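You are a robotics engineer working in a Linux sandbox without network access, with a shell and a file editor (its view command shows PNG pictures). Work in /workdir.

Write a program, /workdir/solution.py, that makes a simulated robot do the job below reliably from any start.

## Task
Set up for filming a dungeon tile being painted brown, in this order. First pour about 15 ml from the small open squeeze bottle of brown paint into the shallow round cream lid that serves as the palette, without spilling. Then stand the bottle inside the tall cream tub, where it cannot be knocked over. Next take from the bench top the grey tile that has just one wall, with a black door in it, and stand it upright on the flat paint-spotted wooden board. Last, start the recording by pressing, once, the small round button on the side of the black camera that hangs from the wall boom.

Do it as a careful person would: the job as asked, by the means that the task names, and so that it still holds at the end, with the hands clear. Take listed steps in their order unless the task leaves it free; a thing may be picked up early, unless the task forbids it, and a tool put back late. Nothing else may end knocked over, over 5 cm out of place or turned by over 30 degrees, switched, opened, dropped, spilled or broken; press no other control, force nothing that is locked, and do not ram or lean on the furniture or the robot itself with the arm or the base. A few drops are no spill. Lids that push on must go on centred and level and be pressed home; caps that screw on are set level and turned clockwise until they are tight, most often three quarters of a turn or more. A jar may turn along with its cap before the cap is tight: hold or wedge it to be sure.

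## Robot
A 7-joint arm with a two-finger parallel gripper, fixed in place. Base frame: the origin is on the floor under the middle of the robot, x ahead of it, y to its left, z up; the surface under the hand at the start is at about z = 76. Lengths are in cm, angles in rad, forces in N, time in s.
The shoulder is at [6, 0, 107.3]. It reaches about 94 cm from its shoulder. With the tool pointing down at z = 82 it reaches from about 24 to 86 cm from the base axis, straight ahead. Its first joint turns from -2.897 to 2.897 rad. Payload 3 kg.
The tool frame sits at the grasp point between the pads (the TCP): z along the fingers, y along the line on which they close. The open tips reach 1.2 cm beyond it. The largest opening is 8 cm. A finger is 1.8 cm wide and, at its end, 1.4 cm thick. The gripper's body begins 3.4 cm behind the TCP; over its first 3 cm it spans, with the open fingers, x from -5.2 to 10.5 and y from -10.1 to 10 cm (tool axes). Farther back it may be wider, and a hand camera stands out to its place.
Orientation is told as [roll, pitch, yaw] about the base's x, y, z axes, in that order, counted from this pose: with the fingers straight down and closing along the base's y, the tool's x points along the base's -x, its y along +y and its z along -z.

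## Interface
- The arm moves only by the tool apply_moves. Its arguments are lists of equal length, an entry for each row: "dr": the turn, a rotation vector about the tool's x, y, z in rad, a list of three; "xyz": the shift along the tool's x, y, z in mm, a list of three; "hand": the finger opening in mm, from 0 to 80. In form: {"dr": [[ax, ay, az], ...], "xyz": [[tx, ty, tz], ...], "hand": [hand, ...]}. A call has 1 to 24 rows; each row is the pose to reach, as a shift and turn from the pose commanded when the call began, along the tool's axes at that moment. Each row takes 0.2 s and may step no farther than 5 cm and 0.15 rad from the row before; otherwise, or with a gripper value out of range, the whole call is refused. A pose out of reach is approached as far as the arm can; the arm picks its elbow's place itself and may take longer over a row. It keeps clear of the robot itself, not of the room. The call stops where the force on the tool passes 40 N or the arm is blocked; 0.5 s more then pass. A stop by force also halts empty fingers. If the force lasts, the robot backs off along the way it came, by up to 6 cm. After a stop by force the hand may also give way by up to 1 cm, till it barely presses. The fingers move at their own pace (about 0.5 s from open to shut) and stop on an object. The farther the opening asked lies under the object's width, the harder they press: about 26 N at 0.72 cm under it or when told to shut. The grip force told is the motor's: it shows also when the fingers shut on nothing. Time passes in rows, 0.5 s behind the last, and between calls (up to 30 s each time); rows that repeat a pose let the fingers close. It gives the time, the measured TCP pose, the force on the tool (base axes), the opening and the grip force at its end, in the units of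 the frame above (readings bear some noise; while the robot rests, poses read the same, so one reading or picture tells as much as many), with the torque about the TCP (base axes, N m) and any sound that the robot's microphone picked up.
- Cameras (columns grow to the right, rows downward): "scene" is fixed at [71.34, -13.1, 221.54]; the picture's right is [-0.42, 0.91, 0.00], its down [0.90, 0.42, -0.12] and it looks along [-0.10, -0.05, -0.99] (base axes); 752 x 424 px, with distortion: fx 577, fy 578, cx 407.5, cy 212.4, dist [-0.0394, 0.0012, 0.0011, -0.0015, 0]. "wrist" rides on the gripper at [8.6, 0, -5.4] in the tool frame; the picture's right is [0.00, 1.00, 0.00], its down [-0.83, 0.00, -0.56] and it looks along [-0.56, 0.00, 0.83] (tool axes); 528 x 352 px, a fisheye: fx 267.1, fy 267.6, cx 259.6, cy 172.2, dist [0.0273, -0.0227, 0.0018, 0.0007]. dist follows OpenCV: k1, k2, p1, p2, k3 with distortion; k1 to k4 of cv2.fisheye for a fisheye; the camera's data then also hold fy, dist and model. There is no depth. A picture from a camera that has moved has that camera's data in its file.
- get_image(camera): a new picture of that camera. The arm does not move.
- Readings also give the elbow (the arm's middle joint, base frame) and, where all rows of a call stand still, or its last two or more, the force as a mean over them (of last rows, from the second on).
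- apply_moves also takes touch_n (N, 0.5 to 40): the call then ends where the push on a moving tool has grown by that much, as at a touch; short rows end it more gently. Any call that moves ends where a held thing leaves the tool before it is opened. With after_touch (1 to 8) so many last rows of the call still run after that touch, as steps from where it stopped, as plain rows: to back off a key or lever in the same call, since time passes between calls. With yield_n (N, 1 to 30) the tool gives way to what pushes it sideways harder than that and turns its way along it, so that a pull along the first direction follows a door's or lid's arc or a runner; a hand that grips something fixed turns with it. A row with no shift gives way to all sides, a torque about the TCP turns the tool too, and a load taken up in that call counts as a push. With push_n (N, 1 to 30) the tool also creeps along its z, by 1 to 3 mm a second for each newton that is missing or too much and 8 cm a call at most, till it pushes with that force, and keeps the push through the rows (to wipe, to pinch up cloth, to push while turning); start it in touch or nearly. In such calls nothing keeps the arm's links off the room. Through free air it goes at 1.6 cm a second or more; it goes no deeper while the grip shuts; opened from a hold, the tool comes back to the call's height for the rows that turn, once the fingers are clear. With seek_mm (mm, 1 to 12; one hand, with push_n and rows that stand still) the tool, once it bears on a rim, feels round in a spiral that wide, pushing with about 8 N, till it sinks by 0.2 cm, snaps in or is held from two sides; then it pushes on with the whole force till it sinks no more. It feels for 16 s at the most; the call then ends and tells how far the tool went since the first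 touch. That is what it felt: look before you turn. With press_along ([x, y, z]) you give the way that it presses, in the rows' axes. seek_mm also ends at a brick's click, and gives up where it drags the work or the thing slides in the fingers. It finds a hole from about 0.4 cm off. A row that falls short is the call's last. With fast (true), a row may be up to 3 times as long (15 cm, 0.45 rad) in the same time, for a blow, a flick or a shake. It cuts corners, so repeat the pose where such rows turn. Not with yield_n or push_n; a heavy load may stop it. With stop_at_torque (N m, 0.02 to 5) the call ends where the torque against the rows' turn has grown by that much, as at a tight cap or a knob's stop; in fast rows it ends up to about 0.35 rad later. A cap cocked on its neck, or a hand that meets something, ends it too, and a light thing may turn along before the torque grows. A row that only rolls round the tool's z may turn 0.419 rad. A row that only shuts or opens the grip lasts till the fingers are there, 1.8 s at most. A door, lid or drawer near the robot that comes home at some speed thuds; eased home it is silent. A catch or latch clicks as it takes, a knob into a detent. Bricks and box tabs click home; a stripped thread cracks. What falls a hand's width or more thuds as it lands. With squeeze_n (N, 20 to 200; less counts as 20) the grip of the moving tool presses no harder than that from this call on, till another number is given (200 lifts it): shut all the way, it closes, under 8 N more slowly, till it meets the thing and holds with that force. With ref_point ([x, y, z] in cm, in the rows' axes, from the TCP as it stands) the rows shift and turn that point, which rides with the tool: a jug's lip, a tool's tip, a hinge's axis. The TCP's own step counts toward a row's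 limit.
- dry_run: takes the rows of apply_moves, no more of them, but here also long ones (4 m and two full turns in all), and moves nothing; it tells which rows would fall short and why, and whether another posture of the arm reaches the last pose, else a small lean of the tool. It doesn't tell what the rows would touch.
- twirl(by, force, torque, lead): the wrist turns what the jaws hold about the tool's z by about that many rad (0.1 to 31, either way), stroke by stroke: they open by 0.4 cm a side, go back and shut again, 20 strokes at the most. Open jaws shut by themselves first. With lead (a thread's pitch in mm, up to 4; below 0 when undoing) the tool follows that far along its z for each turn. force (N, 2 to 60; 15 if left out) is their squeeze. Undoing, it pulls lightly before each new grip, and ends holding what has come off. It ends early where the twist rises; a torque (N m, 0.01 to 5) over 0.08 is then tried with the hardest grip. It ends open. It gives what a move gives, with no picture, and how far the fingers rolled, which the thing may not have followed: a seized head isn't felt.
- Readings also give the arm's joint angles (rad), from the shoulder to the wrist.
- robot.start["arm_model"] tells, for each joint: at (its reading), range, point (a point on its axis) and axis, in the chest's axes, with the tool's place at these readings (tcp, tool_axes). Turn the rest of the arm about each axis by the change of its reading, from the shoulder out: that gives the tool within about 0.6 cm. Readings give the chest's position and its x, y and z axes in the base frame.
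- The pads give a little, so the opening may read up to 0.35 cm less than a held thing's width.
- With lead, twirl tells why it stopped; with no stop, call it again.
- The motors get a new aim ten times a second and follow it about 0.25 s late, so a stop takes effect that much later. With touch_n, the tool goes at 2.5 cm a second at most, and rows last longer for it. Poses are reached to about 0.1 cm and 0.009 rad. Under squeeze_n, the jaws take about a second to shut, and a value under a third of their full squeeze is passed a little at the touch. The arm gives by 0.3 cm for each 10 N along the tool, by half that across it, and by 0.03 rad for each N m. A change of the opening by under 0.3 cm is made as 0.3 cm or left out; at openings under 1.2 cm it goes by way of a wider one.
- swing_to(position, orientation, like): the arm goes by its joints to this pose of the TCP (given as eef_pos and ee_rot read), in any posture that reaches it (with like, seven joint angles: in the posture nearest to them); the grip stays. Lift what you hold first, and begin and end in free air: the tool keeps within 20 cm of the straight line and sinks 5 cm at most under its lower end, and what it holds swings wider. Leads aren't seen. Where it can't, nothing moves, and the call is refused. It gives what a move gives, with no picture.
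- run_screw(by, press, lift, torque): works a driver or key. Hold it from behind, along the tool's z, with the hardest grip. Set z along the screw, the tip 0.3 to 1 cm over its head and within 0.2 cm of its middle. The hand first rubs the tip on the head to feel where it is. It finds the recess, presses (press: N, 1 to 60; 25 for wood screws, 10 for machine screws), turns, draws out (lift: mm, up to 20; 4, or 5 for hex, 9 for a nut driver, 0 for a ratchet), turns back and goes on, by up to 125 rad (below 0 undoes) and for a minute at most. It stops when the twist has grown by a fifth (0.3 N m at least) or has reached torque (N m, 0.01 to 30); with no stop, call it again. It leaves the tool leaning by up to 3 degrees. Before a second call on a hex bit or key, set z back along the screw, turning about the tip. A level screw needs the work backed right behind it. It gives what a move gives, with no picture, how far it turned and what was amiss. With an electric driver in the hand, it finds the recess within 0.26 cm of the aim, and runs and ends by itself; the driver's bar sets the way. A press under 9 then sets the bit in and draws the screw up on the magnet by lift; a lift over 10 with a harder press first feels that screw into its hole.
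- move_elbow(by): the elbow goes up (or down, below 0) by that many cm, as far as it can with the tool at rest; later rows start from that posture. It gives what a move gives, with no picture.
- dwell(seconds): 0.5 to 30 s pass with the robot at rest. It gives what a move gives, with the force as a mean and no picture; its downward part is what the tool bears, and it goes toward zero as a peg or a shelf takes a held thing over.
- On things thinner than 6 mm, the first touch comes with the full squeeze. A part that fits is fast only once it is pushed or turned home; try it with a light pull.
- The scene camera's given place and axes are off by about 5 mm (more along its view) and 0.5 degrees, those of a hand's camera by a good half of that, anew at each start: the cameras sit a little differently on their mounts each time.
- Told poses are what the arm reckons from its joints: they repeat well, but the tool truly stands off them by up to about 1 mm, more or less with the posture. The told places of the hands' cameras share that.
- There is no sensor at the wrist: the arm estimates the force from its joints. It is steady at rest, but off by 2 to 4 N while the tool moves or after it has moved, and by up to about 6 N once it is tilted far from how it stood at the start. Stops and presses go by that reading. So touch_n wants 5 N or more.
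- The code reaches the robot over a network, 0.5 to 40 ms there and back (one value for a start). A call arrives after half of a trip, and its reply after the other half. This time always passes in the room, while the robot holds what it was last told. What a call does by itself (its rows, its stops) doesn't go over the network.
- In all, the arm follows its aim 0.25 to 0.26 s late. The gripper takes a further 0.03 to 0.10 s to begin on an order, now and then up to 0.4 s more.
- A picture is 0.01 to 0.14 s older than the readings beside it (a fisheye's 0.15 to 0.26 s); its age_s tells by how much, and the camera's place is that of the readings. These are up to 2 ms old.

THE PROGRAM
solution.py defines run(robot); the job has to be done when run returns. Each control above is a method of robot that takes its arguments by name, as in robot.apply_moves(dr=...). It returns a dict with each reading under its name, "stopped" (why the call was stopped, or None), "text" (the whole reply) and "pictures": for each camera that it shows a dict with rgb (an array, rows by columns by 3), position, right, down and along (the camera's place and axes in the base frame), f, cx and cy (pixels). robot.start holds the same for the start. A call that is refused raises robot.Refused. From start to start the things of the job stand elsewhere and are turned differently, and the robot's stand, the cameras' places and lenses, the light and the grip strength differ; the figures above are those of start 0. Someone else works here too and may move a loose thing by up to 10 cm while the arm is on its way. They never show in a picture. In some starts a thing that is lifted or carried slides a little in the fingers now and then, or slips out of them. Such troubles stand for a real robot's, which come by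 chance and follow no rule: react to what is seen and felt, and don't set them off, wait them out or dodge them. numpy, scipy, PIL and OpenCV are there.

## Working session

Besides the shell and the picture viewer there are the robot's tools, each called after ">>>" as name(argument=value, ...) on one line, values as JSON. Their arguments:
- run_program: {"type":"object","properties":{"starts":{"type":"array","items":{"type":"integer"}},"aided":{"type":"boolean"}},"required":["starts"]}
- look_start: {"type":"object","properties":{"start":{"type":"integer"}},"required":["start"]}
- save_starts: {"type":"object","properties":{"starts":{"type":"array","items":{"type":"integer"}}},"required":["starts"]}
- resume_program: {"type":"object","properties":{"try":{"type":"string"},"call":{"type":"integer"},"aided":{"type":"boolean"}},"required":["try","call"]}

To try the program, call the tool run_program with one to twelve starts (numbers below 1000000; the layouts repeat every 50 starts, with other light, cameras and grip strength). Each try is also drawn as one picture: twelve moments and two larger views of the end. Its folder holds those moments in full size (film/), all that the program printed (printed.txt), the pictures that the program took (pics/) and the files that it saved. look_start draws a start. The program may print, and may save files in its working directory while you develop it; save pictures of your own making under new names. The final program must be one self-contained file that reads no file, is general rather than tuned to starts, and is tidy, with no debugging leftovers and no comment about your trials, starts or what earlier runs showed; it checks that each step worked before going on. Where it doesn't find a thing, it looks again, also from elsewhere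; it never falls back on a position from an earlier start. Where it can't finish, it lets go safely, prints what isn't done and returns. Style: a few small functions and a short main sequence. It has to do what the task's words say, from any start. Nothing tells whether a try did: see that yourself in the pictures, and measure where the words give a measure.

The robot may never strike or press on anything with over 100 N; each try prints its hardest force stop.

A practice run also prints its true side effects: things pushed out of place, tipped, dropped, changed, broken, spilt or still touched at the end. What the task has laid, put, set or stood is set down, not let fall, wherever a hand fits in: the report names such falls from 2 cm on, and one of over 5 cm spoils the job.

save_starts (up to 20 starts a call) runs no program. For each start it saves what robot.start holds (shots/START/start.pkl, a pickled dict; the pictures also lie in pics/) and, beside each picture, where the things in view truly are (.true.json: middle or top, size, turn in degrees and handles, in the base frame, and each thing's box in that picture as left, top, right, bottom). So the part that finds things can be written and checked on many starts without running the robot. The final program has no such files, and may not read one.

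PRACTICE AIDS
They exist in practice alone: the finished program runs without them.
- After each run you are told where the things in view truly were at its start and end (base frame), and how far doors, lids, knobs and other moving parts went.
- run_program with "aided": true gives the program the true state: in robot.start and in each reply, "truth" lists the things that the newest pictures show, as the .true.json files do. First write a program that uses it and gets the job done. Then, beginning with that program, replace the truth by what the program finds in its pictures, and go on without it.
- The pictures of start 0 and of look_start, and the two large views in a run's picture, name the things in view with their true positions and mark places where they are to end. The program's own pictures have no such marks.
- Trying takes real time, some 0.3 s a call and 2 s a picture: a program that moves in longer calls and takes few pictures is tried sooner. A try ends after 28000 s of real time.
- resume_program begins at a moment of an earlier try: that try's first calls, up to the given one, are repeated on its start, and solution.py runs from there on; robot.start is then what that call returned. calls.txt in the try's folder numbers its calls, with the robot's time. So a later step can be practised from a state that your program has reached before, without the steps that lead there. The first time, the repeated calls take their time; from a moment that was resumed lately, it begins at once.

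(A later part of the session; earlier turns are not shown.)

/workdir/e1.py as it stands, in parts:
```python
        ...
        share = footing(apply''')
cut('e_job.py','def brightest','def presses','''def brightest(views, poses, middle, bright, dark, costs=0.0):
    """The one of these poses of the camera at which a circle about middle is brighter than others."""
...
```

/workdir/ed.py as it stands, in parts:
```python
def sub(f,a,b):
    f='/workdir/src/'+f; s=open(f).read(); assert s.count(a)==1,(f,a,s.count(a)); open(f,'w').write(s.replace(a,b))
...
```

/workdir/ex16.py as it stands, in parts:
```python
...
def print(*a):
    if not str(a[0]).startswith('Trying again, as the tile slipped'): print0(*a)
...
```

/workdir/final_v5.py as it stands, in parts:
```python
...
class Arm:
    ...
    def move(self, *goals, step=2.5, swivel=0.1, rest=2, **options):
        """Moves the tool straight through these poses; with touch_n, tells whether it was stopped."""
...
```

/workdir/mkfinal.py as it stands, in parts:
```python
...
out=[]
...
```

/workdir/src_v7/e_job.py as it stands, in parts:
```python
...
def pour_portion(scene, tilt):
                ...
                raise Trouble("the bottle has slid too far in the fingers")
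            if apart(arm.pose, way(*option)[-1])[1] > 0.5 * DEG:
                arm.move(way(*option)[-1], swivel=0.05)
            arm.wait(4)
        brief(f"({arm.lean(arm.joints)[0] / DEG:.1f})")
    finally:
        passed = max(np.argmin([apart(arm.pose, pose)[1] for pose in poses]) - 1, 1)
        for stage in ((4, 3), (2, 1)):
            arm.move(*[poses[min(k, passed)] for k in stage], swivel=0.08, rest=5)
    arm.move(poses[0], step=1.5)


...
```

```bash
cd /workdir; cat src/c_arm.py
```

```text
# ---------------------------------------------------------------- the arm

# Balls (x, y, z, radius) round the links, from the shoulder with all joints at zero ...
LINK_BALLS = {
    2: [(0, 0, 14, 7), (2, 0, 23, 7), (8.2, 4, 31.6, 7.5), (8.2, -4, 31.6, 7.5)],
    3: [(1, 0, 41, 7)],
    4: [(0, 0, 47, 6), (0, 4, 52, 5.5), (0, 7.5, 57, 4), (0, 8.7, 63, 4.3), (0, 7.5, 70, 6)],
    5: [(0, 0, 70, 5.5), (0, -2.2, 70, 5), (-4.4, -0.6, 69.5, 5.2), (-8.8, 0, 66.5, 5.5), (-8.8, 0, 72, 5)],
}
# ... and round the hand and its camera, in the tool frame.
HAND_BALLS = [(0, y, z, 2.9) for y in (-8, -4, 0, 4, 8) for z in (-5.7, -9)] + [
    (-3.2, 0, -7, 3), (-4, 0, -5, 1.6), (9.4, 0, -6.8, 2.5), (5.5, 0, -8.5, 1.6), (0, 0, -14, 5),
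    (0, -6.5, -13.5, 3.2)]
LOAD_BALLS = {"bottle": [(0, 0, z, 1.9) for z in (1.2, 3.2, 5.2, 7.2)] + [(0, 0, 9.5, 0.9)],
              "tile": [(x, y, 1.2, 1.9) for x in (-1.3, 1.3) for y in (-1.3, 1.3)]
              + [(WALL_MIDDLE, y, 4.5, 1.6) for y in (-1.4, 1.4)]}
# What the hand camera sees of a shut finger on the +y side, and of the hand's body.
FINGER = [box((-1, 1), (-0.1, 1.55), (-0.6, 1.2)),
          np.r_[box((-1, 1), (0.7, 1.8), [-0.4]), box((-1, 1), (1.1, 2.8), (-2, -3.5))]]
PALM = [box((-2, 1), (y, y + 3), (-3.05, -6)) for y in range(-12, 12, 3)]
POST, POST_RADIUS = np.array([-15.3, 17.1]), 3.0  # the upright on the robot's own stand
REST = np.array([0, -0.3, 0, 2.0, 0, 1.4, -0.7])
FOLDED = np.array([0, -0.7, 0, 2.3, 0, 1.54, 0])


def span(a, b):
    """How far postures are apart."""
    return np.linalg.norm(np.subtract(a, b) * [2, 2, 1.5, 1.5, 1, 1, 0.7], axis=-1)


class Arm:
    """Kinematics, clearance and movements of the robot."""

    def __init__(self, robot):
        self.robot, self.now = robot, robot.start
        model = robot.start["arm_model"]
        chest = shift(*robot.start["chest position"])
        self.low, self.high = np.array(model["range"]).T
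        self.axes, self.points = np.array(model["axis"]), apply(chest, model["point"])
        self.axes /= np.linalg.norm(self.axes, axis=1, keepdims=True)
        self.zero = np.array(model["at"])
        self.tool = chest @ shift(*model["tcp"])
        self.tool[:3, :3] = Rotation.from_matrix(np.transpose(model["tool_axes"])).as_matrix()
        straight = np.linalg.inv(self.links(np.zeros((1, 7)))[:, 0]) @ shift(*self.points[1])
        self.balls = [(j, apply(straight[j], np.array(b)[:, :3]), np.array(b)[:, 3])
                      for j, b in LINK_BALLS.items()]
        wrist = robot.start["pictures"]["wrist"]
        self.coolest = {"scene": [], "wrist": []}
        self.misplaced = self.mount_error(View(wrist, []))
        self.eye = apply(np.linalg.inv(self.pose), wrist["position"]) + self.misplaced
        self.sight = self.pose[:3, :3].T @ wrist["along"]
        self.opening = 8.0
        self.held = self.width = self.grip = None  # what is in the hand; grip: the tool's pose in its frame
        self.first_grip = None  # the grip on the bottle as it was taken
        self.obstacles = cKDTree([[0, 0, 0]])
        self.wariness = 0.0  # more room to keep, after the arm has met something
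        self.clicks = 0

    @property
    def joints(self):
        return np.array(self.now["joint angles"])

    @property
    def pose(self):
        pose = shift(*self.now["eef_pos"])
        pose[:3, :3] = Rotation.from_euler("xyz", self.now["ee_rot"]).as_matrix()
        return pose @ DOWN

    def links(self, joints):
        """For each joint and posture, how the link behind it has moved since the start."""
        moved = np.tile(np.eye(4), (7, len(joints), 1, 1))
        for j, (axis, point) in enumerate(zip(self.axes, self.points)):
            cross = np.cross(np.eye(3), axis)
            angle = (joints[:, j] - self.zero[j])[:, None, None]
            spin = np.eye(3) + np.sin(angle) * cross + (1 - np.cos(angle)) * (cross @ cross)
            moved[j, :, :3, :3], moved[j, :, :3, 3] = spin, point - spin @ point
            if j:
                moved[j] = moved[j - 1] @ moved[j]
        return moved

    def forward(self, joints):
        return self.links(np.atleast_2d(joints))[6] @ self.tool

    def solve(self, poses, joints, rounds):
        """Least-change inverse kinematics; gives the postures and which of them are there."""
        for _ in range(rounds):
            links = self.links(joints)
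            tool = links[6] @ self.tool
            axes = np.einsum("jnab,jb->nja", links[:, :, :3, :3], self.axes)
            points = np.einsum("jnab,jb->nja", links[:, :, :3], np.c_[self.points, np.ones(7)])
            rates = np.concatenate([np.cross(axes, tool[:, None, :3, 3] - points) / 30, axes], 2)
            spin = Rotation.from_matrix(poses[:, :3, :3] @ tool[:, :3, :3].swapaxes(1, 2))
            error = np.c_[(poses - tool)[:, :3, 3] / 30, spin.as_rotvec()]
            damped = rates.swapaxes(1, 2) @ rates + 5e-4 * np.eye(6)
            step = (rates @ np.linalg.solve(damped, error[..., None]))[..., 0]
            step /= np.maximum(1, abs(step).max(1, keepdims=True) / 0.4)
            joints = np.clip(joints + step, self.low + 0.05, self.high - 0.05)
        return joints, np.linalg.norm(error, axis=1) < 4e-3

    def body(self, joints):
        """The balls round arm, hand and load: their centres for each posture, and their radii."""
        links = self.links(joints)
        hand = np.array(HAND_BALLS + [(0, side * (self.now["finger_gap"] / 2 + y), z, r) for side in (-1, 1)
                                      for y, z, r in ((0.7, 0.2, 1.1), (1.8, -2.2, 1.3))])
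        if self.held:
            load = np.array(LOAD_BALLS[self.held])
            hand = np.r_[hand, np.c_[apply(np.linalg.inv(self.grip), load[:, :3]), load[:, 3]]]
        balls = self.balls + [(6, apply(self.tool, hand[:, :3]), hand[:, 3])]
        centres = [c @ links[j, :, :3, :3].swapaxes(1, 2) + links[j, :, None, :3, 3] for j, c, _ in balls]
        return np.concatenate(centres, 1), np.concatenate([r for _, _, r in balls])

    def clearance(self, joints):
        """The least room between the balls and the obstacles, the bench or the robot's trunk."""
        centres, radii = self.body(joints)
        room = np.minimum(self.obstacles.query(centres, distance_upper_bound=12)[0], 12)
        room = np.minimum(room, np.linalg.norm(centres[..., :2] - POST, axis=2) - POST_RADIUS + 1)
        trunk = centres[:, 10:] - self.points[1]
        trunk[..., 2] = np.maximum(trunk[..., 2] - 10, 0)
        room[:, 10:] = np.minimum(room[:, 10:], np.linalg.norm(trunk, axis=2) - 12)
        height = centres[..., 2] - radii - BENCH + np.where(radii > 2, -0.2, 1)  # fingers and load may go lower
        return np.where(height < 0, -99, np.minimum(room - radii, height + 1)).min(1)

    def rate(self, ways, joints, limit=0.08):
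        """Follows ways of poses from these postures, limit short of the joints' ends; gives room and strain."""
        room, strain = np.full(len(ways), 3.0), np.zeros(len(ways))
        joints, alive = joints.copy(), np.arange(len(ways))
        for step in range(ways.shape[1]):
            new, there = self.solve(ways[alive, step], joints[alive], 5)
            there &= abs(new - joints[alive]).max(1) < 0.7
            joints[alive] = new
            slack = np.minimum(new - self.low, self.high - new).min(1)
            slack = np.minimum(slack, new[:, 3] - 0.45)
            strain[alive] = np.maximum(strain[alive], np.maximum(0, 0.3 - slack) * 10)
            room[alive] = np.where(there & (slack > limit), np.minimum(room[alive], self.clearance(new)), -99)
            alive = alive[room[alive] > -1]
            if not len(alive):
                break
        return room, strain

    def plan(self, ways, costs=0.0, need=0.5, tries=4):
        """Ranks ways (lists of poses) by room, ease and cost; gives (number, first posture)s."""
        ways = np.array(ways)
        number = np.tile(np.arange(len(ways)), tries)
        seeds = np.tile(REST, (len(number), 1))
        seeds[:, 0] = np.arctan2(ways[number, 0, 1, 3], ways[number, 0, 0, 3])
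        seeds += RANDOM.normal(size=seeds.shape) * [0.3, 0.3, 0.4, 0.3, 0.8, 0.5, 1.3]
        seeds[:len(ways)] = self.joints
        joints, there = self.solve(ways[number, 0], seeds, 25)
        number, joints = number[there], joints[there]
        if not len(number):
            return []
        room, strain = self.rate(ways[number], joints)
        cost = ((costs + np.zeros(len(ways)))[number] - room + 2 * np.maximum(1.2 - room, 0) + strain
                + 0.3 * abs(joints[:, 2]) + 0.25 * np.linalg.norm(joints - self.joints, axis=1))
        self.last_plan = number, room, strain, cost
        return [(number[k], joints[k]) for k in np.argsort(cost) if room[k] >= need]

    def lean(self, joints):
        """How far from upright the held thing is in these postures."""
        grip = self.grip[2, :3] if self.held else np.zeros(3)
        return np.arccos(np.clip(self.forward(joints)[:, 2, :3] @ grip, -1, 1))

    def waypoints(self, goal, count=1500):
        """Postures round the direct way to goal; half of them draw the tool in and up, but don't tip it."""
        direct = np.linspace(self.joints, goal, count)
        spread = np.array([0.5, 0.4, 0.4, 0.4, 0.6, 0.5, 0.8]) * RANDOM.uniform(0.15, 1, (count, 1))
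        nodes = np.clip(direct + RANDOM.normal(size=direct.shape) * spread, self.low + 0.1, self.high - 0.1)
        poses = between(self.pose, self.forward(goal)[0], count)
        poses[:, :3, 3] = self.forward(nodes)[:, :3, 3] * RANDOM.uniform((0.3, 0.3, 1), 1, (count, 3))
        poses[:, 2, 3] = RANDOM.uniform(BENCH + 12, BENCH + 45, count)
        nodes[::2] = self.solve(poses[::2], nodes[::2], 10)[0]
        return RANDOM.permutation(nodes)

    def route(self, goal, margin):
        """Postures that lead clear of everything to goal, or None: a tree grows from each end."""
        def spare(joints):
            return np.where(self.lean(joints) < most_lean, self.clearance(joints), -99)

        def advance(a, b):
            line = np.linspace(a, b, int(span(a, b) / 0.06) + 3)
            need = np.minimum(margin, (tight + 2 * span(line[:, None], ends)).min(1))
            blocked = np.nonzero(spare(line) < need)[0]
            return line[max(blocked[0] - 3, 0)] if len(blocked) else b

        def shorten(path):
            last = next(k for k in range(len(path))[::-1] if k < 2 or advance(path[0], path[k]) is path[k])
            return path[:1] + (shorten(path[last:]) if last else [])

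        ends, nodes = np.array([self.joints, goal]), self.waypoints(goal)
        tight, most_lean = self.clearance(ends) - 0.3, max(*self.lean(ends), 35 * DEG) + 8 * DEG
        nodes = nodes[spare(nodes) > margin + 1][:300]
        trees = [[[end]] for end in ends]
        for count, target in enumerate([goal, *nodes[np.argsort(span(nodes[:, None], ends).sum(1))]]):
            for tree in trees[::(-1) ** count]:
                path = tree[np.argmin(span([path[-1] for path in tree], target))]
                target = advance(path[-1], target)
                tree.append(path + [target])
            if trees[0][-1][-1] is trees[1][-1][-1]:
                return shorten(trees[0][-1] + trees[1][-1][-2::-1])
        return None

    def swing(self, joints):
        pose = self.forward(joints)[0]
        angles = Rotation.from_matrix((pose @ DOWN)[:3, :3]).as_euler("xyz")
        self.now = self.robot.swing_to(position=pose[:3, 3].tolist(), orientation=angles.tolist(),
                                       like=joints.tolist())

    def lost(self):
        return bool(self.held) and self.now["finger_gap"] < self.width - 0.6

    def check(self, may_touch=False):
        self.clicks += "click" in (self.now.get("heard") or "")
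        if self.lost():
            raise Trouble(f"the {self.held} slipped out of the fingers")
        if self.now["stopped"] and not may_touch:
            self.wariness += 0.7
            raise Trouble("the arm was stopped: " + self.now["stopped"])

    def wait(self, seconds):
        self.now = self.robot.dwell(seconds=seconds)
        self.check()

    def travel(self, goal, margin=3.0):
        """Takes the arm clear of everything to a posture; tells whether it got there."""
        path = self.route(goal, margin)
        if path is None:
            return False
        for a, b in zip(path, path[1:]):
            for posture in np.linspace(a, b, int(abs(b - a).max() / 0.7) + 2)[1:]:
                before = self.joints
                try:
                    self.swing(posture)
                except self.robot.Refused:
                    return False
                if self.now["stopped"] and not self.lost():
                    self.swing(before)
                    self.wariness += 1
                    raise Trouble("the arm met something on its way")
                self.check()
        self.wait(0.5)  # pictures lag behind the readings
        return True

    def move(self, *goals, step=2.5, swivel=0.1, rest=2, **options):
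        """Moves the tool straight through these poses; with touch_n, tells whether it was stopped."""
        rows = [self.pose]
        for goal in goals:
            distance, angle = apart(rows[-1], goal)
            rows += list(between(rows[-1], goal, int(max(distance / step, angle / swivel)) + 1))
        rows = rows[1:] + rows[-1:] * rest
        for k in range(0, len(rows), 24):
            steps = np.linalg.inv(self.pose) @ rows[k:k + 24]
            self.now = self.robot.apply_moves(
                dr=Rotation.from_matrix(steps[:, :3, :3]).as_rotvec().tolist(),
                xyz=(steps[:, :3, 3] * 10).tolist(), hand=[self.opening * 10] * len(steps), **options)
            self.check("touch_n" in options)
            if self.now["stopped"]:
                break
        return bool(self.now["stopped"])

    def at(self, pose):
        """Whether the tool has got there: a move beyond the arm's reach ends early, but without a stop."""
        return apart(self.pose, pose)[0] < 1

    def open(self, opening):
        self.held, self.opening = None, opening
        self.move(self.pose, rest=3, squeeze_n=20)

    def gaze(self, target, heading, dip, distance, aside=0.0):
        """The tool pose at which the hand camera looks down at target, turned aside by so much."""
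        lean = np.pi / 2 - dip - np.arccos(self.sight[2])
        eye = shift(*target) @ turn("z", heading) @ turn("y", dip) @ shift(-distance)
        return eye @ turn("z", aside) @ turn("y", -dip) @ leaning(0, lean) @ shift(*-self.eye)

    def mount_error(self, view):
        """How far the hand camera is from its told place, judged by the pads' edges in its picture."""
        y = self.now["finger_gap"] / 2 + 0.9
        edges = [(np.linspace((0.9, y, -0.25), (0.9, y, 0.95), 8), (0, 0.1, 0)),
                 (np.linspace((0.7, y, -0.45), (-0.6, y, -0.45), 8), (0, 0, -0.15)),
                 (np.linspace((0.9, y + 0.1, 1.15), (0.9, y + 0.4, 1.15), 3), (0, 0, -0.12))]
        sides = [np.concatenate([(line + sign * np.array(to_white)) * (1, mirror, 1)
                                 for line, to_white in edges for mirror in (-1, 1)]) for sign in (1, -1)]

        def contrast(errors):
            white, black = [view.sample(view.light, apply(self.pose, side - np.reshape(errors, (-1, 1, 3))))
                            for side in sides]
            return np.tanh(white - black).mean(1)

        errors = box(*[np.linspace(-1.2, 1.2, 25)] * 3)
        return climb(lambda error: contrast(error)[0], errors[np.argmax(contrast(errors))], [0.05] * 3, 4)[0]

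    def view(self, picture):
        centres, radii = self.body(self.joints[None])
        parts = [ball(centre, radius * 1.1 + 0.3) for centre, radius in zip(centres[0], radii)]
        if picture["model"] != "fisheye":
            return View(picture, self.coolest["scene"], parts)
        half = self.now["finger_gap"] / 2
        hand = PALM + [(part + (0, half, 0)) * (1, side, 1) for part in FINGER for side in (-1, 1)]
        return View(picture, self.coolest["wrist"], parts[:4] + [apply(self.pose, part) for part in hand],
                    self.pose[:3, :3] @ self.misplaced)

    def seen_grip(self, view, *ranges):
        """The grip on the bottle by its label, within these shifts (x, y, z) and swings from the first grip."""
        def grip(slide):
            outward = 0.5 * slide[2] if self.held else 0  # it slides down toward the finger tips
            return shift(outward) @ shift(*slide[:3]) @ self.first_grip @ turn("y", slide[3])

        def misfit(slide):
            doubts = (0.1, 0.5, 0, 0.3 if slide[3] > swung else 2.5)  # its weight swings it one way only
            return np.square(slide - (0, 0, 0, swung)) @ doubts - view.label(tool @ np.linalg.inv(grip(slide)))

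        tool, slides = self.pose, np.array(list(product(*ranges)))
        swung = np.arcsin(self.first_grip[:3, 0] @ self.grip[:3, 2])
        start = min(slides, key=misfit)
        best = minimize(misfit, start, method="Nelder-Mead", options={
            "initial_simplex": [start, *start + np.diag(np.ptp(slides, axis=0) / 20)], "xatol": 2e-3})
        note("slide", (best.x * (1, 1, 1, 57.3)).round(2), round(best.fun, 2))
        if best.fun > -0.2 or (np.array(apart(self.grip, grip(best.x * (1, 0, 1, 1)))) > (0.5, 0.04)).any(): brief(f"follow {(best.x * (1, 1, 1, 57.3)).round(1)} {best.fun:.2f}")
        return grip(best.x * (1, 0, 1, 1)) if best.fun < -0.2 else self.grip

    def look(self, camera="wrist"):
        view = self.view(self.robot.get_image(camera=camera)["pictures"][camera])
        if camera == "wrist" and self.held == "bottle":
            self.grip = self.seen_grip(view, [0], (-0.15, 0.15), np.arange(-0.4, 1.5, 0.2), np.arange(-9, 40, 3) * DEG)
        return view
```

```bash
cd /workdir; cat src/d_scene.py; cat t147.py; cat rp.py; ls runs/095_start512377 runs/095_start512377/pics | head -80
```

```text
# ---------------------------------------------------------------- the bench

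def solid(parts, per_cm=2):
    """Points that fill these convex parts."""
    share = np.linspace(0, 1, 13)[:, None, None, None]
    points = np.concatenate([(p[:, None] * share + p * (1 - share)).reshape(-1, 3) for p in parts])
    return np.unique((points * per_cm).round(), axis=0) / per_cm


THINGS = {"board": 7.5, "bottle": 1.6, "lid": 2.9, "tub": 3.7, "tile": 3.2}  # with their radii
SOLIDS = {name: solid([points for _, points in SHAPES[name]]) for name in THINGS}
SOLIDS["camera"] = solid([(CAMERA_BODY[:, None] + ball(0, 0.7)[::4]).reshape(-1, 3), ball(KNOB + (1, 0, 0), 1.9),
                          ball((0.2, -0.2, 24.2), 1.8), *rod((-0.5, 2, 31), BOOM[1], 2.5, 3), *rod(*BOOM[1:], 3, 2)])
# Things that pass for mat, so that they have to be found: the least quality for that, and what they fill.
FAINT = {"cup": (0.2, solid([rings((2.8, 0), (4, 10))])),
         "grey bottle": (0.35, solid([rings((1.8, 0), (1.8, 8.5), (0.7, 14))]))}


class Scene:
    """Where the things of the job stand, and how high all else on the bench reaches."""

    def __init__(self, arm):
        self.arm, self.places, self.rests, self.faint = arm, {}, {}, []
        self.cells = grid((0, 0), 115, 1.0)
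        self.levels = np.arange(0, 42, 1.5)
        self.heights = np.where(np.linalg.norm(self.cells[..., :2], axis=2) > 33, 42.0, 0.0)
        self.drift = np.zeros(3)
        above = arm.robot.start["pictures"]["scene"]
        self.middle = above["position"] + np.multiply(
            above["along"], (BENCH - above["position"][2]) / above["along"][2])

    def pose(self, name):
        return standing(self.places[name]) @ self.rests[name]

    def carve(self, view):
        """Wherever the view goes down to the mat or the floor, nothing stands that high."""
        view = self.unblock(view, [name for name in self.places if name != "board"])
        free = (view.fitness("mat") + view.fitness("floor")) * view.open > 0.06 + view.fitness("black")
        disc = cv2.getStructuringElement(cv2.MORPH_ELLIPSE, (5, 5))
        free = np.pad(cv2.erode(cv2.medianBlur(np.uint8(free), 7), disc), 1)
        for level in self.levels:
            rows, columns = np.nonzero(self.heights > level)
            points = self.cells[rows, columns] + (0, 0, level)
            u, v = np.clip(view.project(points) + 1.5, 0, np.array(free.shape[::-1]) - 1).astype(int).T
            steep = view.eye[2] - points[:, 2] > np.tan(15 * DEG) * np.linalg.norm((points - view.eye)[:, :2], axis=1)
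            clear = steep & (free[v, u] > 0)
            self.heights[rows[clear], columns[clear]] = level

    def unblock(self, view, names=("camera",)):
        """Leaves out of a view what these things and the one in the hand hide."""
        arm = self.arm
        poses = {name: self.pose(name) for name in names}
        if arm.held:
            poses[arm.held] = arm.pose @ np.linalg.inv(arm.grip)
        return view.without([apply(pose, (points[:, None] + ball(0, 0.3)[::7]).reshape(-1, 3))
                             for name, pose in poses.items() for _, points in SHAPES[name]])

    def look(self, camera="wrist"):
        view = self.arm.look(camera)
        if camera == "scene":
            view.eye = view.eye + self.drift
        self.carve(view)
        return view

    def avoid(self, but=None):
        """Tells the arm what to keep clear of."""
        full = self.levels + 0.1 < self.heights[..., None]
        full[..., 0] = False
        rows, columns, levels = np.nonzero(full & ~binary_erosion(full, border_value=1))
        points = [self.cells[rows, columns] + self.levels[levels, None] * (0, 0, 1), *self.faint]
        points += [apply(self.pose(name), SOLIDS[name]) for name in self.places if name not in (but, self.arm.held)]
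        self.arm.obstacles = cKDTree(np.concatenate(points))

    def go(self, way, options, costs=0.0, but=None, need=0.5, tries=4):
        """Takes the arm to the first pose of the best way(*option) and gives that option.

        The ways themselves may come close to the thing named in but. Where it is tight, it makes do with less room."""
        for count, less in enumerate((-self.arm.wariness, 0, 0.5, 1)):
            if count == 1 and but:
                self.look_round(but)
            self.avoid(but)
            ways = [way(*option) for option in options]
            ranked = self.arm.plan(ways, costs, need - less, 3 * tries if count else tries)
            self.avoid()
            for number, joints in ranked[:8]:
                if self.arm.travel(joints, 3 - count / 2):
                    return options[number]
            brief("tight")
        raise Trouble("no clear way for the arm")

    def look_round(self, name):
        """Looks at a thing from two sides, as what stands round it seems higher from afar than it is."""
        heading = None
        for _ in range(2):
            heading = self.gaze(name, (21, 26, 32), heading)
            view = self.look()
        self.confirm(name, view)

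    def spot(self, name, views, middle, reach, lead=1.0, **options):
        """Notes the thing's place if the views show it near middle, that much clearer than anywhere else."""
        found = find(name, views, middle, reach, **options)
        others = [quality for quality, place, _ in found if np.linalg.norm((place - found[0][1])[:2]) > 5]
        good = bool(found) and found[0][0] > lead * max(others + [0.3 if name == "camera" else 0.23])
        if good:
            _, self.places[name], self.rests[name] = found[0]
        return good

    def survey(self):
        """Looks over the bench from the folded arm, from more sides until all is found."""
        arm, hand, above = self.arm, [], []
        ahead = np.arctan2(self.middle[1], self.middle[0] - 6)
        here = np.clip(arm.joints[0] - ahead, -0.4, 0.4)
        for sides, lead in (([here, np.copysign(0.75, here), -np.copysign(0.75, here)], 1.25),
                            ([-0.3, 0.3], 1.1), ([1.1, -1.1], 0.85)):
            for side in sides:
                arm.travel(FOLDED + [np.clip(ahead + side, -2.4, 1.65), 0, 0, 0, 0, 0, 0.65 * side])
                hand.append(arm.look())
                above.append(arm.look("scene"))
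                if len(hand) == 1 and self.spot("camera", hand + above, self.middle, 70):
                    arm.obstacles = cKDTree(apply(self.pose("camera"), SOLIDS["camera"]))
            missing = self.take_stock(hand, above[-2:], lead)
            if not missing:
                return
            brief(f"survey missed {missing}")
        raise Trouble(f"the {missing} isn't to be found")

    def take_stock(self, hand, above, lead):
        """Finds all things and obstacles in these views; gives the name of a thing that is missing."""
        if not self.spot("camera", hand + above, self.middle, 70, lead, count=9):
            return "camera"
        views = [self.unblock(view) for view in hand + above]
        if not self.spot("board", views, self.middle, 70, lead):
            return "board"
        by_hand, from_above = (fit("board", some, self.places["board"], any_yaw=False)[0]
                               for some in (views[:len(hand)], views[len(hand):]))
        self.drift = np.clip(by_hand - from_above, -2.5, 2.5) * (1, 1, 0)  # the overhead camera's error
        for view in above:
            view.eye = view.eye + self.drift
        self.places["camera"] = fit("camera", hand + above, self.places["camera"], any_yaw=False)[0]
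        for name in THINGS:
            screens = ("camera", "bottle", "tub") if name == "tile" else ("camera",)
            if not self.spot(name, [self.unblock(view, screens) for view in hand + above], self.middle, 70, lead):
                return name
        views = [self.unblock(view) for view in hand + above]
        self.faint = [apply(standing(place), points) for name, (least, points) in FAINT.items()
                      for quality, place, _ in find(name, views, self.middle, 70, count=8) if quality > least
                      and min(np.linalg.norm((place - self.places[thing])[:2]) for thing in THINGS) > 3.5]
        for view in views:
            self.carve(view)
        for name, radius in THINGS.items():
            self.heights[np.linalg.norm(self.cells[..., :2] - self.places[name][:2], axis=2) < radius + 2] = 0
        return None

    def vacant(self, points):
        """Which of these points lie where nothing else has stood."""
        rows, columns = np.moveaxis(np.clip(points[..., :2].round() + 115, 0, 230).astype(int), -1, 0)
        return self.heights[rows, columns] == 0

    def over_board(self, name, margin):
        """Whether the thing's middle lies that far inside the board's edges."""
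        middle = apply(np.linalg.inv(self.pose("board")), [*self.places[name][:2], BENCH])
        return (abs(middle[:2]) < BOARD_SIZE / 2 - margin).all()

    def gaze(self, name, distances, last=None):
        """Aims the hand camera at a thing, if it can a third of a turn on from the last heading; gives the new one."""
        target = (*self.places[name][:2], BENCH + 2)
        options = list(product(HEADINGS, (40 * DEG, 50 * DEG, 62 * DEG), distances,
                               (-0.45, 0.45) if self.arm.held else (0,)))
        costs = [abs(dip - 0.87) * 4 + distance / 3 + (0 if last is None else -4 * np.cos(heading - last - 120 * DEG))
                 for heading, dip, distance, _ in options]
        return self.go(lambda *option: [self.arm.gaze(target, *option)], options, costs, need=1.5, tries=2)[0]

    def inspect(self, name):
        """Measures a thing in a near look, if need be from a new place, and gives that view."""
        for _ in range(4):
            view = self.look()
            if self.confirm(name, view):
                return view
            self.gaze(name, (17, 21, 26))
        raise Trouble(f"the {name} doesn't stay in its place")

    def search(self, name):
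        """Looks for a thing that isn't where it was, from one side after another."""
        views, heading, middle = [], None, self.places[name]
        rests, sides, lead = (TILE_RESTS, 3, 0.85) if name == "tile" else ([UPRIGHT], 2, 1.1)
        for count, reach in enumerate((14, 16, 18, 25, 25, 45), 1):
            heading = self.gaze(name, (20 + reach / 2, 30 + reach / 2), heading)
            views += [self.unblock(self.look(camera)) for camera in ("wrist", "scene")]
            vacant = None if count == 5 else self.vacant
            if self.spot(name, views, middle, reach, lead, rests=rests, vacant=vacant) and count >= sides:
                if name != "board" and self.over_board(name, -1):
                    self.rests[name] = shift(z=BOARD_HEIGHT) @ self.rests[name]
                brief(f"found {name} {self.pose(name)[:3, 3].round(1)} up {self.pose(name)[2, :3].round(1)}")
                return
        raise Trouble(f"the {name} isn't to be found")

    def measure(self, name, view):
        """Notes a thing's place anew if a near view shows it close to the old one; tells whether it does."""
        old = self.places[name]
        place, sharpness = refine(name, self.unblock(view).lenient(), old, self.rests[name])
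        note("confirm", name, (place - old).round(2), round(sharpness, 2))
        least = SHARP[name] if self.rests[name][2, 2] > 0.9 else 0.22  # a lying tile shows a poorer one
        there = sharpness > least and np.linalg.norm((place - old) * (1, 1, 4)) < 1.8
        if there:
            self.places[name] = place
        if not there or sharpness < least + 0.1: brief(f"{'dim' if there else 'lost'} {name} {(place - old).round(2)} {sharpness:.2f}")
        return there

    def confirm(self, name, view=None):
        """Measures a thing from where the hand is, or searches; tells whether it has stayed put."""
        there = self.measure(name, view or self.look())
        if not there:
            self.search(name)
        return there

    def watch(self, name):
        """Makes sure of a thing's place at the last moment; by its colour, if hardly an edge of it shows."""
        view = self.unblock(self.look()).lenient()
        votes, _ = view.match(SHAPES[name], self.pose(name))
        _, length, blind = view.contour(SHAPES[name], self.pose(name), OUTLINES[name])
        if not (votes >= 0 if length - blind < 100 else self.measure(name, view)):
            raise Trouble(f"the {name} has left its place")

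    def passable(self, poses, but):
        """Whether the arm, as it stands and holds its load, still has room to go through these poses."""
        self.avoid(but)
        room, _ = self.arm.rate(np.array([poses]), self.arm.joints[None], limit=0.055)
        self.avoid()
        if room[0] <= -0.7: brief(f"impassable {but} {room[0]:.1f}")
        return room[0] > -0.7

    def reach(self, name, way, options, costs=0.0, **limits):
        """Goes to the head of the best way(*option) to a thing that is still there; gives that option."""
        for _ in range(5):
            option = self.go(way, options, costs, but=name, **limits)
            if self.confirm(name) and self.passable(way(*option), name):
                return option
        raise Trouble(f"the {name} doesn't stay in its place")
from rp import *
R=Replay('093',177527); sc=R.sc; arm=R.arm
print(R.survey((6,11,16,22,26)),[(p.mean(0)[:2].round(1),p[:,2].max()) for p in sc.faint])
for n in [n for n in R.ns if 26<n<=131]: sc.carve(R.goto(n,3.0 if n>37 else 8,REST))
R.goto(131,3.0,REST); sc.places['lid']=np.array([56.5,43.6,0.])
arm.held='bottle'; arm.width=3.0; arm.grip=arm.first_grip=shift(z=7.5)@leaning(0,46*DEG)
def way(heading, roll, height, away, tilt=89):
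    lid, angles = sc.pose("lid"), (42, 52, 62, 72, 80, tilt)
    poses = [pouring(lid, heading, height, angle * DEG) @ turn("z", roll) @ arm.grip for angle in angles]
    back = np.r_[-poses[-1][:2, 2] / np.linalg.norm(poses[-1][:2, 2]), 0.4] * away
    poses[:3] = [shift(*back * share) @ pose for share, pose in zip((1, 1, 0.5), poses)]
    aside = (np.linalg.inv(poses[0]) @ lid)[1, 3]
    return [poses[0] @ shift(y=aside - np.copysign(7, aside))] + poses[1:]
options = list(product(HEADINGS, (-0.3, 0.3, -0.6, 0.6, -0.9, 0.9), (4.4, 6.5, 8.5), (0, 10)))
ways=[way(*o) for o in options]; faint=sc.faint
for label,fa in (('without',faint[:-1]),('with',faint)):
    sc.faint=fa; sc.avoid('lid')
    for need in (0.5,0):
        ranked=arm.plan(ways,np.abs(options)@(0,1,1,0.3),need,2); ks=list(dict.fromkeys(k for k,_ in ranked))
        print(label,need,len(ks),[(np.round(ways[k][0][:3,3]).tolist()) for k in ks[:5]])
# offline replay of an unaided try from its saved pictures
from lib import *
class Replay:
    def __init__(s,run,start):
        s.f=f'runs/{run}_start{start}'; s.st=pickle.load(open(f'shots/{start}/start.pkl','rb')); s.arm=Arm(fake(s.st)); s.sc=Scene(s.arm); s.T0=s.arm.pose
        s.ns=sorted(int(k[-13:-10]) for k in glob.glob(s.f+'/pics/*_wrist.png'))
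    def pic(s,n,cam='wrist'):
        k=f'{s.f}/pics/{n:03d}_{cam}.png'; d=dict(json.load(open(k[:-3]+'json')),rgb=np.ascontiguousarray(cv2.imread(k)[...,::-1])); d.setdefault('model',''); return d
    def tool(s,n):
        C=lambda q:np.r_[np.c_[np.transpose([q['right'],q['down'],q['along']]),q['position']],[[0,0,0,1]]]
        return C(s.pic(n))@np.linalg.inv(C(s.st['pictures']['wrist']))@s.T0
    def goto(s,n,gap=8,seed=FOLDED):
        T=s.tool(n); arm=s.arm; q,ok=arm.solve(T[None],np.array([seed+[np.arctan2(T[1,3],T[0,3]-6),0,0,0,0,0,0]]),40)
        arm.now=dict(arm.now,**{'joint angles':q[0].tolist(),'eef_pos':T[:3,3].tolist(),'ee_rot':Rotation.from_matrix((T@DOWN)[:3,:3]).as_euler('xyz').tolist(),'finger_gap':gap})
        return arm.view(s.pic(n))
    def survey(s,ns,lead=1.1):
        hand,above=[],[]
        for n in ns: hand.append(s.goto(n)); above.append(s.arm.view(s.pic(n+1,'scene')))
        return s.sc.take_stock(hand,above[-2:],lead)
runs/095_start512377:
calls.txt
film
film.png
pics
printed.txt
solution.py

runs/095_start512377/pics:
000_scene.json
000_scene.png
000_wrist.json
000_wrist.png
004_wrist.json
004_wrist.png
005_scene.json
005_scene.png
009_wrist.json
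009_wrist.png
010_scene.json
010_scene.png
014_wrist.json
014_wrist.png
015_scene.json
015_scene.png
023_wrist.json
023_wrist.png
025_wrist.json
025_wrist.png
029_wrist.json
029_wrist.png
050_wrist.json
050_wrist.png
058_wrist.json
058_wrist.png
066_wrist.json
066_wrist.png
080_wrist.json
080_wrist.png
081_scene.json
081_scene.png
087_wrist.json
087_wrist.png
088_scene.json
088_scene.png
096_wrist.json
096_wrist.png
097_scene.json
097_scene.png
104_wrist.json
104_wrist.png
105_scene.json
105_scene.png
110_wrist.json
110_wrist.png
111_scene.json
111_scene.png
120_wrist.json
120_wrist.png
121_scene.json
121_scene.png
128_wrist.json
128_wrist.png
133_wrist.json
133_wrist.png
134_scene.json
134_scene.png
139_wrist.json
139_wrist.png
140_scene.json
140_scene.png
146_wrist.json
146_wrist.png
147_scene.json
147_scene.png
157_wrist.json
157_wrist.png
158_scene.json
158_scene.png
163_wrist.json
```

```bash
cd /workdir; export OMP_NUM_THREADS=1 OPENBLAS_NUM_THREADS=1; cat t141.py; python3 t141.py 095_start512377 0 100; python3 t141.py 095_start177527 0 200; ls runs/095_start512377/film; python3 - <<'E'
import cv2,numpy as np
f='runs/095_start512377/pics/'
ims=[cv2.imread(f+n+'_wrist.png') for n in ('029','050','058','066')]
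cv2.imwrite('v/a.png',np.vstack([np.hstack(ims[:2]),np.hstack(ims[2:])]))
E
```

```text
import json,glob,sys,numpy as np
d=sys.argv[1]; lo,hi=int(sys.argv[2]),int(sys.argv[3])
for f in sorted(glob.glob(f'runs/{d}/pics/*_wrist.json')):
    b=f.split('/')[-1]; n=int(b[:3])
    if lo<=n<=hi:
        j=json.load(open(f)); r,dn,a=[np.array(j[k]) for k in('right','down','along')]
        z=-0.56*dn+0.83*a; x=-0.83*dn-0.56*a
        print(n,np.round(np.array(j['position'])-8.6*x+5.4*z,1),np.round(z,2),np.round(r,2))
0 [ 30.1  31.5 125.4] [ 0. -0. -1.] [-0.  1. -0.]
4 [ 28.7  24.4 123.3] [ 0.    0.01 -1.  ] [-0.83  0.56  0.  ]
9 [ 37.8  10.  123.2] [-0.  0. -1.] [-0.72  0.7   0.  ]
14 [  3.3  33.2 123.2] [-0.  0. -1.] [-0.92  0.4   0.01]
23 [34.1 74.4 91.2] [ 0.62  0.36 -0.7 ] [-0.5   0.87  0.  ]
25 [37.5 76.4 87. ] [ 0.63  0.36 -0.69] [-0.5   0.87 -0.  ]
29 [40.8 78.2 83.6] [ 0.63  0.36 -0.69] [-0.5   0.87 -0.  ]
50 [58.9 45.6 86.7] [ 0.02  0.41 -0.91] [-0.42 -0.83 -0.38]
58 [51.2 39.4 90.5] [-0.34  0.15 -0.93] [-0.94 -0.04  0.34]
66 [56.5 48.1 91.2] [-0.06  0.39 -0.92] [ 0.27 -0.88 -0.39]
80 [51.2 26.5 94.3] [ 0.03  0.1  -1.  ] [-0.97  0.26  0.  ]
87 [58.6 35.9 96.6] [ 0.1   0.02 -1.  ] [ 0.26 -0.97  0.  ]
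96 [45.1 29.8 95.9] [ 0.09  0.06 -1.  ] [-0.5   0.87  0.  ]
0 [  5.3  41.5 125.1] [ 0. -0. -1.] [-0.  1. -0.]
6 [ 20.3  30.4 123.3] [-0.  0. -1.] [-0.92  0.4   0.  ]
11 [ 36.4  13.9 123.3] [ 0.  0. -1.] [-0.79  0.61 -0.  ]
16 [  3.3  33.4 123.3] [-0.  0. -1.] [-0.92  0.4   0.  ]
22 [ 27.4  25.8 123.3] [-0.  0. -1.] [-0.88  0.48  0.  ]
26 [  9.2  33.4 123.3] [-0.  0. -1.] [-0.96  0.29  0.  ]
35 [34.2 74.2 91.2] [ 0.62  0.36 -0.7 ] [-0.5   0.87 -0.  ]
37 [37.8 76.6 87. ] [ 0.62  0.36 -0.69] [-0.5   0.87  0.01]
41 [41.1 78.5 83.6] [ 0.62  0.36 -0.69] [-0.51  0.86 -0.  ]
57 [51.8 43.3 91. ] [-0.39  0.06 -0.92] [-0.88  0.27  0.39]
66 [59.6 46.8 91.2] [ 0.23  0.31 -0.92] [-0.43 -0.82 -0.38]
77 [61.4 42.4 86.5] [ 0.19 -0.07 -0.98] [ 0.83 -0.52  0.2 ]
79 [57.4 45.1 82.8] [ 0.59  0.34 -0.74] [ 0.72 -0.63  0.29]
83 [57.4 45.  83.1] [ 0.65  0.39 -0.65] [ 0.69 -0.66  0.29]
86 [57.4 45.  83.1] [ 0.65  0.39 -0.65] [ 0.69 -0.66  0.29]
92 [61.3 42.4 86.5] [ 0.17 -0.1  -0.98] [ 0.83 -0.52  0.19]
109 [55.9 47.8 87.5] [-0.14  0.36 -0.92] [-0.21  0.9   0.38]
117 [60.5 46.2 87.4] [ 0.13  0.34 -0.93] [-0.69 -0.64 -0.33]
126 [52.7 39.1 90.3] [-0.36  0.06 -0.93] [-0.9  -0.28  0.34]
133 [55.1 48.6 91.3] [-0.16  0.35 -0.92] [ 0.49 -0.78 -0.38]
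140 [48.5 31.2 86.2] [ 0.34  0.4  -0.85] [0.62 0.59 0.52]
147 [52.4 39.  90.3] [-0.36  0.06 -0.93] [-0.9  -0.28  0.34]
153 [56.8 50.5 90.5] [-0.3   0.22 -0.93] [ 0.44 -0.83 -0.33]
162 [57.6 39.1 93.4] [ 0.31  0.43 -0.85] [0.62 0.58 0.52]
169 [52.4 39.1 90.3] [-0.36  0.05 -0.93] [-0.9  -0.28  0.34]
175 [56.7 50.6 90.5] [-0.3   0.22 -0.93] [ 0.44 -0.83 -0.34]
181 [59.6 40.3 87. ] [ 0.43  0.15 -0.89] [ 0.67 -0.72  0.2 ]
183 [56.6 44.2 82.9] [ 0.82  0.41 -0.41] [ 0.53 -0.8   0.26]
00_0s.png
01_16s.png
02_65s.png
03_93s.png
04_126s.png
05_149s.png
06_169s.png
07_192s.png
08_228s.png
09_260s.png
10_297s.png
11_339s.png
```

View /workdir/v/a.png

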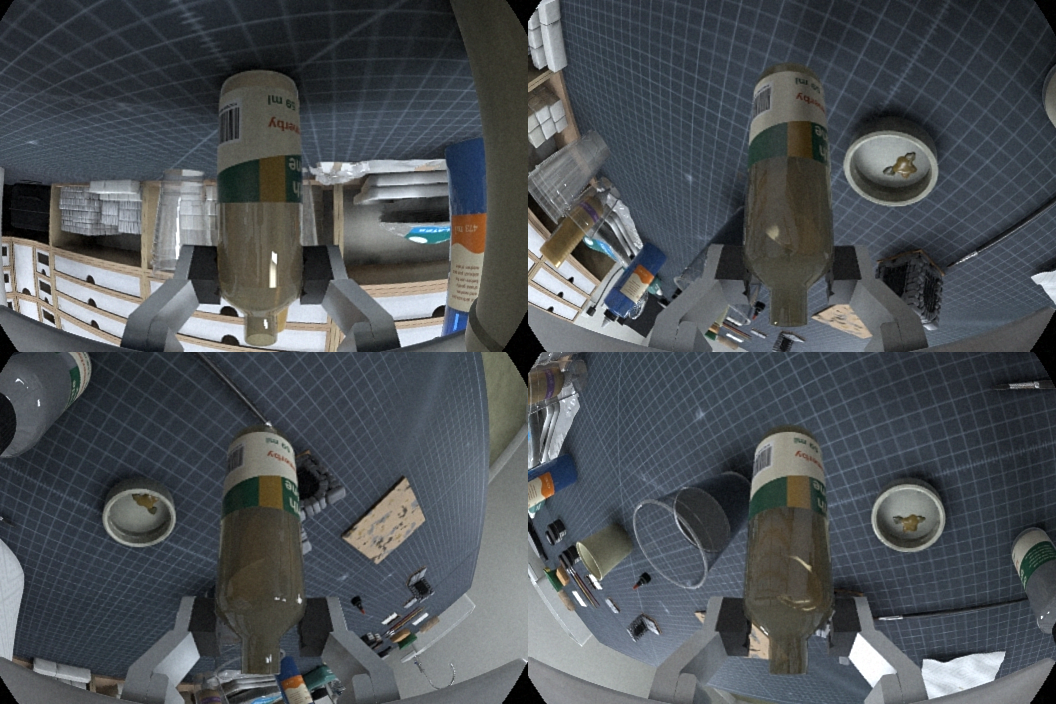

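```bash
cd /workdir; cat > solution.py <<'E'
def run(robot):
    s = robot.start
    print({k: s.get(k) for k in ("time_s", "eef_pos", "ee_rot", "force", "finger_gap", "gripper_force", "joint angles", "stopped", "heard")})
    robot.get_image(camera="wrist")
    robot.get_image(camera="scene")
E
```

```text
(no output)
```

>>> resume_program(try="095_start512377", call=58)

```text
start 512377: the program ran to its end; ended at 130 s after 2 calls; force stops 0; side effects: earth stone is still touched; picture: runs/096_start512377/film.png
truly, at the start (base frame, cm): earth stone paint bottle middle [41.2, 78.4, 81.1], turned -116.0 degrees; palette lid middle [56.5, 43.6, 76.9], turned 168.0 degrees; cream mixing tub middle [30.5, 80.5, 80.0], turned -136.0 degrees; single doorway tile middle [5.4, 75.9, 78.9], turned 19.0 degrees; drying board middle [26.1, 54.0, 76.3], turned 137.0 degrees; overhead camera middle [34.4, 42.9, 102.7], turned to -35.0 degrees (shut -35.0, open 35.0); camera boom middle [55.1, 61.0, 142.0], turned to -12.0 degrees (shut -12.0, open 75.0)
truly, at the end (base frame, cm): earth stone paint bottle middle [60.2, 42.7, 104.3], turned -129.0 degrees; palette lid middle [56.5, 43.6, 76.9], turned 168.0 degrees; cream mixing tub middle [30.5, 80.5, 80.0], turned -136.0 degrees; single doorway tile middle [5.4, 75.9, 78.9], turned 19.0 degrees; drying board middle [26.1, 54.0, 76.3], turned 137.0 degrees; castle grey paint bottle cap middle [59.4, 31.8, 87.5], turned -105.0 degrees; paper towel on the roll middle [74.2, 43.6, 89.8], its own corners [[81.7, 39.2, 76.0], [81.9, 39.7, 103.4], [74.9, 51.8, 103.5], [75.1, 51.7, 76.0]], 3% lying open; paper towel roll middle [77.3, 45.6, 90.1], turned -45.0 degrees; tripod camera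 shutter key middle [71.2, 26.4, 89.1], slid to -0.0 (shut 0.0, open 0.2); tripod camera record key middle [74.2, 28.5, 89.1], slid to -0.0 (shut 0.0, open 0.2); overhead camera middle [34.4, 42.9, 102.7], turned to -35.0 degrees (shut -35.0, open 35.0); paper towel on the roll middle [80.7, 46.2, 89.9], its own corners [[75.2, 51.7, 76.0], [74.9, 51.8, 103.5], [77.3, 39.1, 103.8], [77.0, 38.8, 76.4]], 2% lying open; tripod camera middle [71.7, 27.4, 82.5], turned -45.0 degrees; castle grey paint bottle middle [59.4, 31.8, 81.2], turned -105.0 degrees; fine paint brush middle [49.4, 33.8, 76.3], turned 131.0 degrees; corner doorway tile middle [42.9, 44.1, 78.9], turned -155.0 degrees
truly, parts that move: overhead camera turns from -35 (shut) to 35 (open) degrees: -35 at the start, -35 to -35 on the way, -35 at the end; camera boom turns from -12 (shut) to 75 (open) degrees: -12 at the start, -12 to -12 on the way, -12 at the end; tripod camera shutter key slides from 0 (shut) to 2 (open) mm: -0 at the start, -0 to -0 on the way, -0 at the end; tripod camera record key slides from 0 (shut) to 2 (open) mm: -0 at the start, -0 to -0 on the way, -0 at the end
{'time_s': 130.2, 'eef_pos': [60.89, 40.25, 107.37], 'ee_rot': [0.829, -0.593, -0.028], 'force': [2.2, 1.4, -2.6], 'finger_gap': 2.95, 'gripper_force': 17.0, 'joint angles': [0.552, 0.192, 0.108, 2.014, 1.548, 0.326, -0.974], 'stopped': None, 'heard': None}
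```

>>> resume_program(try="095_start512377", call=59)

```text
start 512377: the program ran to its end; ended at 132 s after 2 calls; force stops 0; side effects: spilled 9 ml or g; fine brush was pushed out of place; something was spilt; picture: runs/097_start512377/film.png
truly, at the start (base frame, cm): earth stone paint bottle middle [41.2, 78.4, 81.1], turned -116.0 degrees; palette lid middle [56.5, 43.6, 76.9], turned 168.0 degrees; cream mixing tub middle [30.5, 80.5, 80.0], turned -136.0 degrees; single doorway tile middle [5.4, 75.9, 78.9], turned 19.0 degrees; drying board middle [26.1, 54.0, 76.3], turned 137.0 degrees; overhead camera middle [34.4, 42.9, 102.7], turned to -35.0 degrees (shut -35.0, open 35.0); camera boom middle [55.1, 61.0, 142.0], turned to -12.0 degrees (shut -12.0, open 75.0)
truly, at the end (base frame, cm): earth stone paint bottle middle [39.3, 32.7, 77.6], turned 78.0 degrees; palette lid middle [56.5, 43.6, 76.9], turned 168.0 degrees; cream mixing tub middle [30.5, 80.5, 80.0], turned -136.0 degrees; single doorway tile middle [5.4, 75.9, 78.9], turned 19.0 degrees; drying board middle [26.1, 54.0, 76.3], turned 137.0 degrees; castle grey paint bottle cap middle [59.4, 31.8, 87.5], turned -105.0 degrees; castle grey paint bottle middle [59.4, 31.8, 81.2], turned -105.0 degrees; fine paint brush middle [46.7, 29.9, 76.3], turned -175.0 degrees; tripod camera shutter key middle [71.2, 26.4, 89.1], slid to -0.0 (shut 0.0, open 0.2); corner doorway tile middle [42.9, 44.1, 78.9], turned -155.0 degrees; tripod camera middle [71.7, 27.4, 82.5], turned -45.0 degrees; paper towel on the roll middle [74.2, 43.6, 89.8], its own corners [[81.7, 39.2, 76.0], [81.9, 39.7, 103.4], [74.9, 51.8, 103.5], [75.1, 51.7, 76.0]], 3% lying open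; overhead camera middle [34.4, 42.9, 102.7], turned to -35.0 degrees (shut -35.0, open 35.0); paper towel roll middle [77.3, 45.6, 90.1], turned -45.0 degrees; used paper towel middle [37.8, 22.0, 76.3], its own corners [[41.5, 31.4, 76.2], [28.0, 21.4, 76.0], [34.2, 12.6, 76.2], [47.6, 22.6, 76.2]], 100% lying open; long liner brush middle [74.6, 33.9, 76.3], turned 127.0 degrees
truly, parts that move: overhead camera turns from -35 (shut) to 35 (open) degrees: -35 at the start, -35 to -35 on the way, -35 at the end; camera boom turns from -12 (shut) to 75 (open) degrees: -12 at the start, -12 to -12 on the way, -12 at the end; tripod camera shutter key slides from 0 (shut) to 2 (open) mm: -0 at the start, -0 to -0 on the way, -0 at the end
{'time_s': 131.8, 'eef_pos': [53.52, 34.67, 92.4], 'ee_rot': [0.635, -0.159, -0.504], 'force': [0.5, 0.5, -2.9], 'finger_gap': 1.02, 'gripper_force': 0.0, 'joint angles': [0.682, 0.272, 0.08, 2.224, 1.662, 0.04, -0.443], 'stopped': 'the held thing left the tool; the commanded pose is now the measured one', 'heard': 'thud'}
```

```bash
cd /workdir; cp final_v5.py solution.py; ls -d runs/09[6-9]* runs/09[6-9]*/pics/*.png
```

```text
runs/096_start512377
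runs/096_start512377/pics/074_wrist.png
runs/096_start512377/pics/075_scene.png
runs/097_start512377
runs/097_start512377/pics/076_wrist.png
runs/097_start512377/pics/077_scene.png
```

```bash
cd /workdir; export OMP_NUM_THREADS=1 OPENBLAS_NUM_THREADS=1; cp -r src src_v8; cat > /tmp/e.py <<'E'
from ed import *
sub('e_job.py','''swivel=0.08, rest=5)
    arm.move(poses[0], step=1.5)
''','''swivel=0.08, rest=5)
        arm.move(poses[0], step=1.5)
''')
E
PYTHONPATH=. python3 /tmp/e.py; python3 mkfinal.py final_v6.py; diff final_v5.py final_v6.py; cp final_v6.py solution.py; python3 -c "import solution"; python3 - <<'E'
import random,glob
used={int(f.split('start')[1]) for f in glob.glob('runs/*_start*')}
r=random.SystemRandom(); out=[]
while len(out)<12:
    s=r.randrange(1000,1000000)
    if s not in used and s%50 not in [o%50 for o in out]: out.append(s)
print(out,[s%50 for s in out])
E
```

```text
1353 lines
unused arg _ 972
unused arg _ 972
1140c1140
<     arm.move(poses[0], step=1.5)
---
>         arm.move(poses[0], step=1.5)
[351836, 984405, 203011, 3322, 210094, 334229, 385735, 825296, 818064, 140013, 753728, 48325] [36, 5, 11, 22, 44, 29, 35, 46, 14, 13, 28, 25]
```

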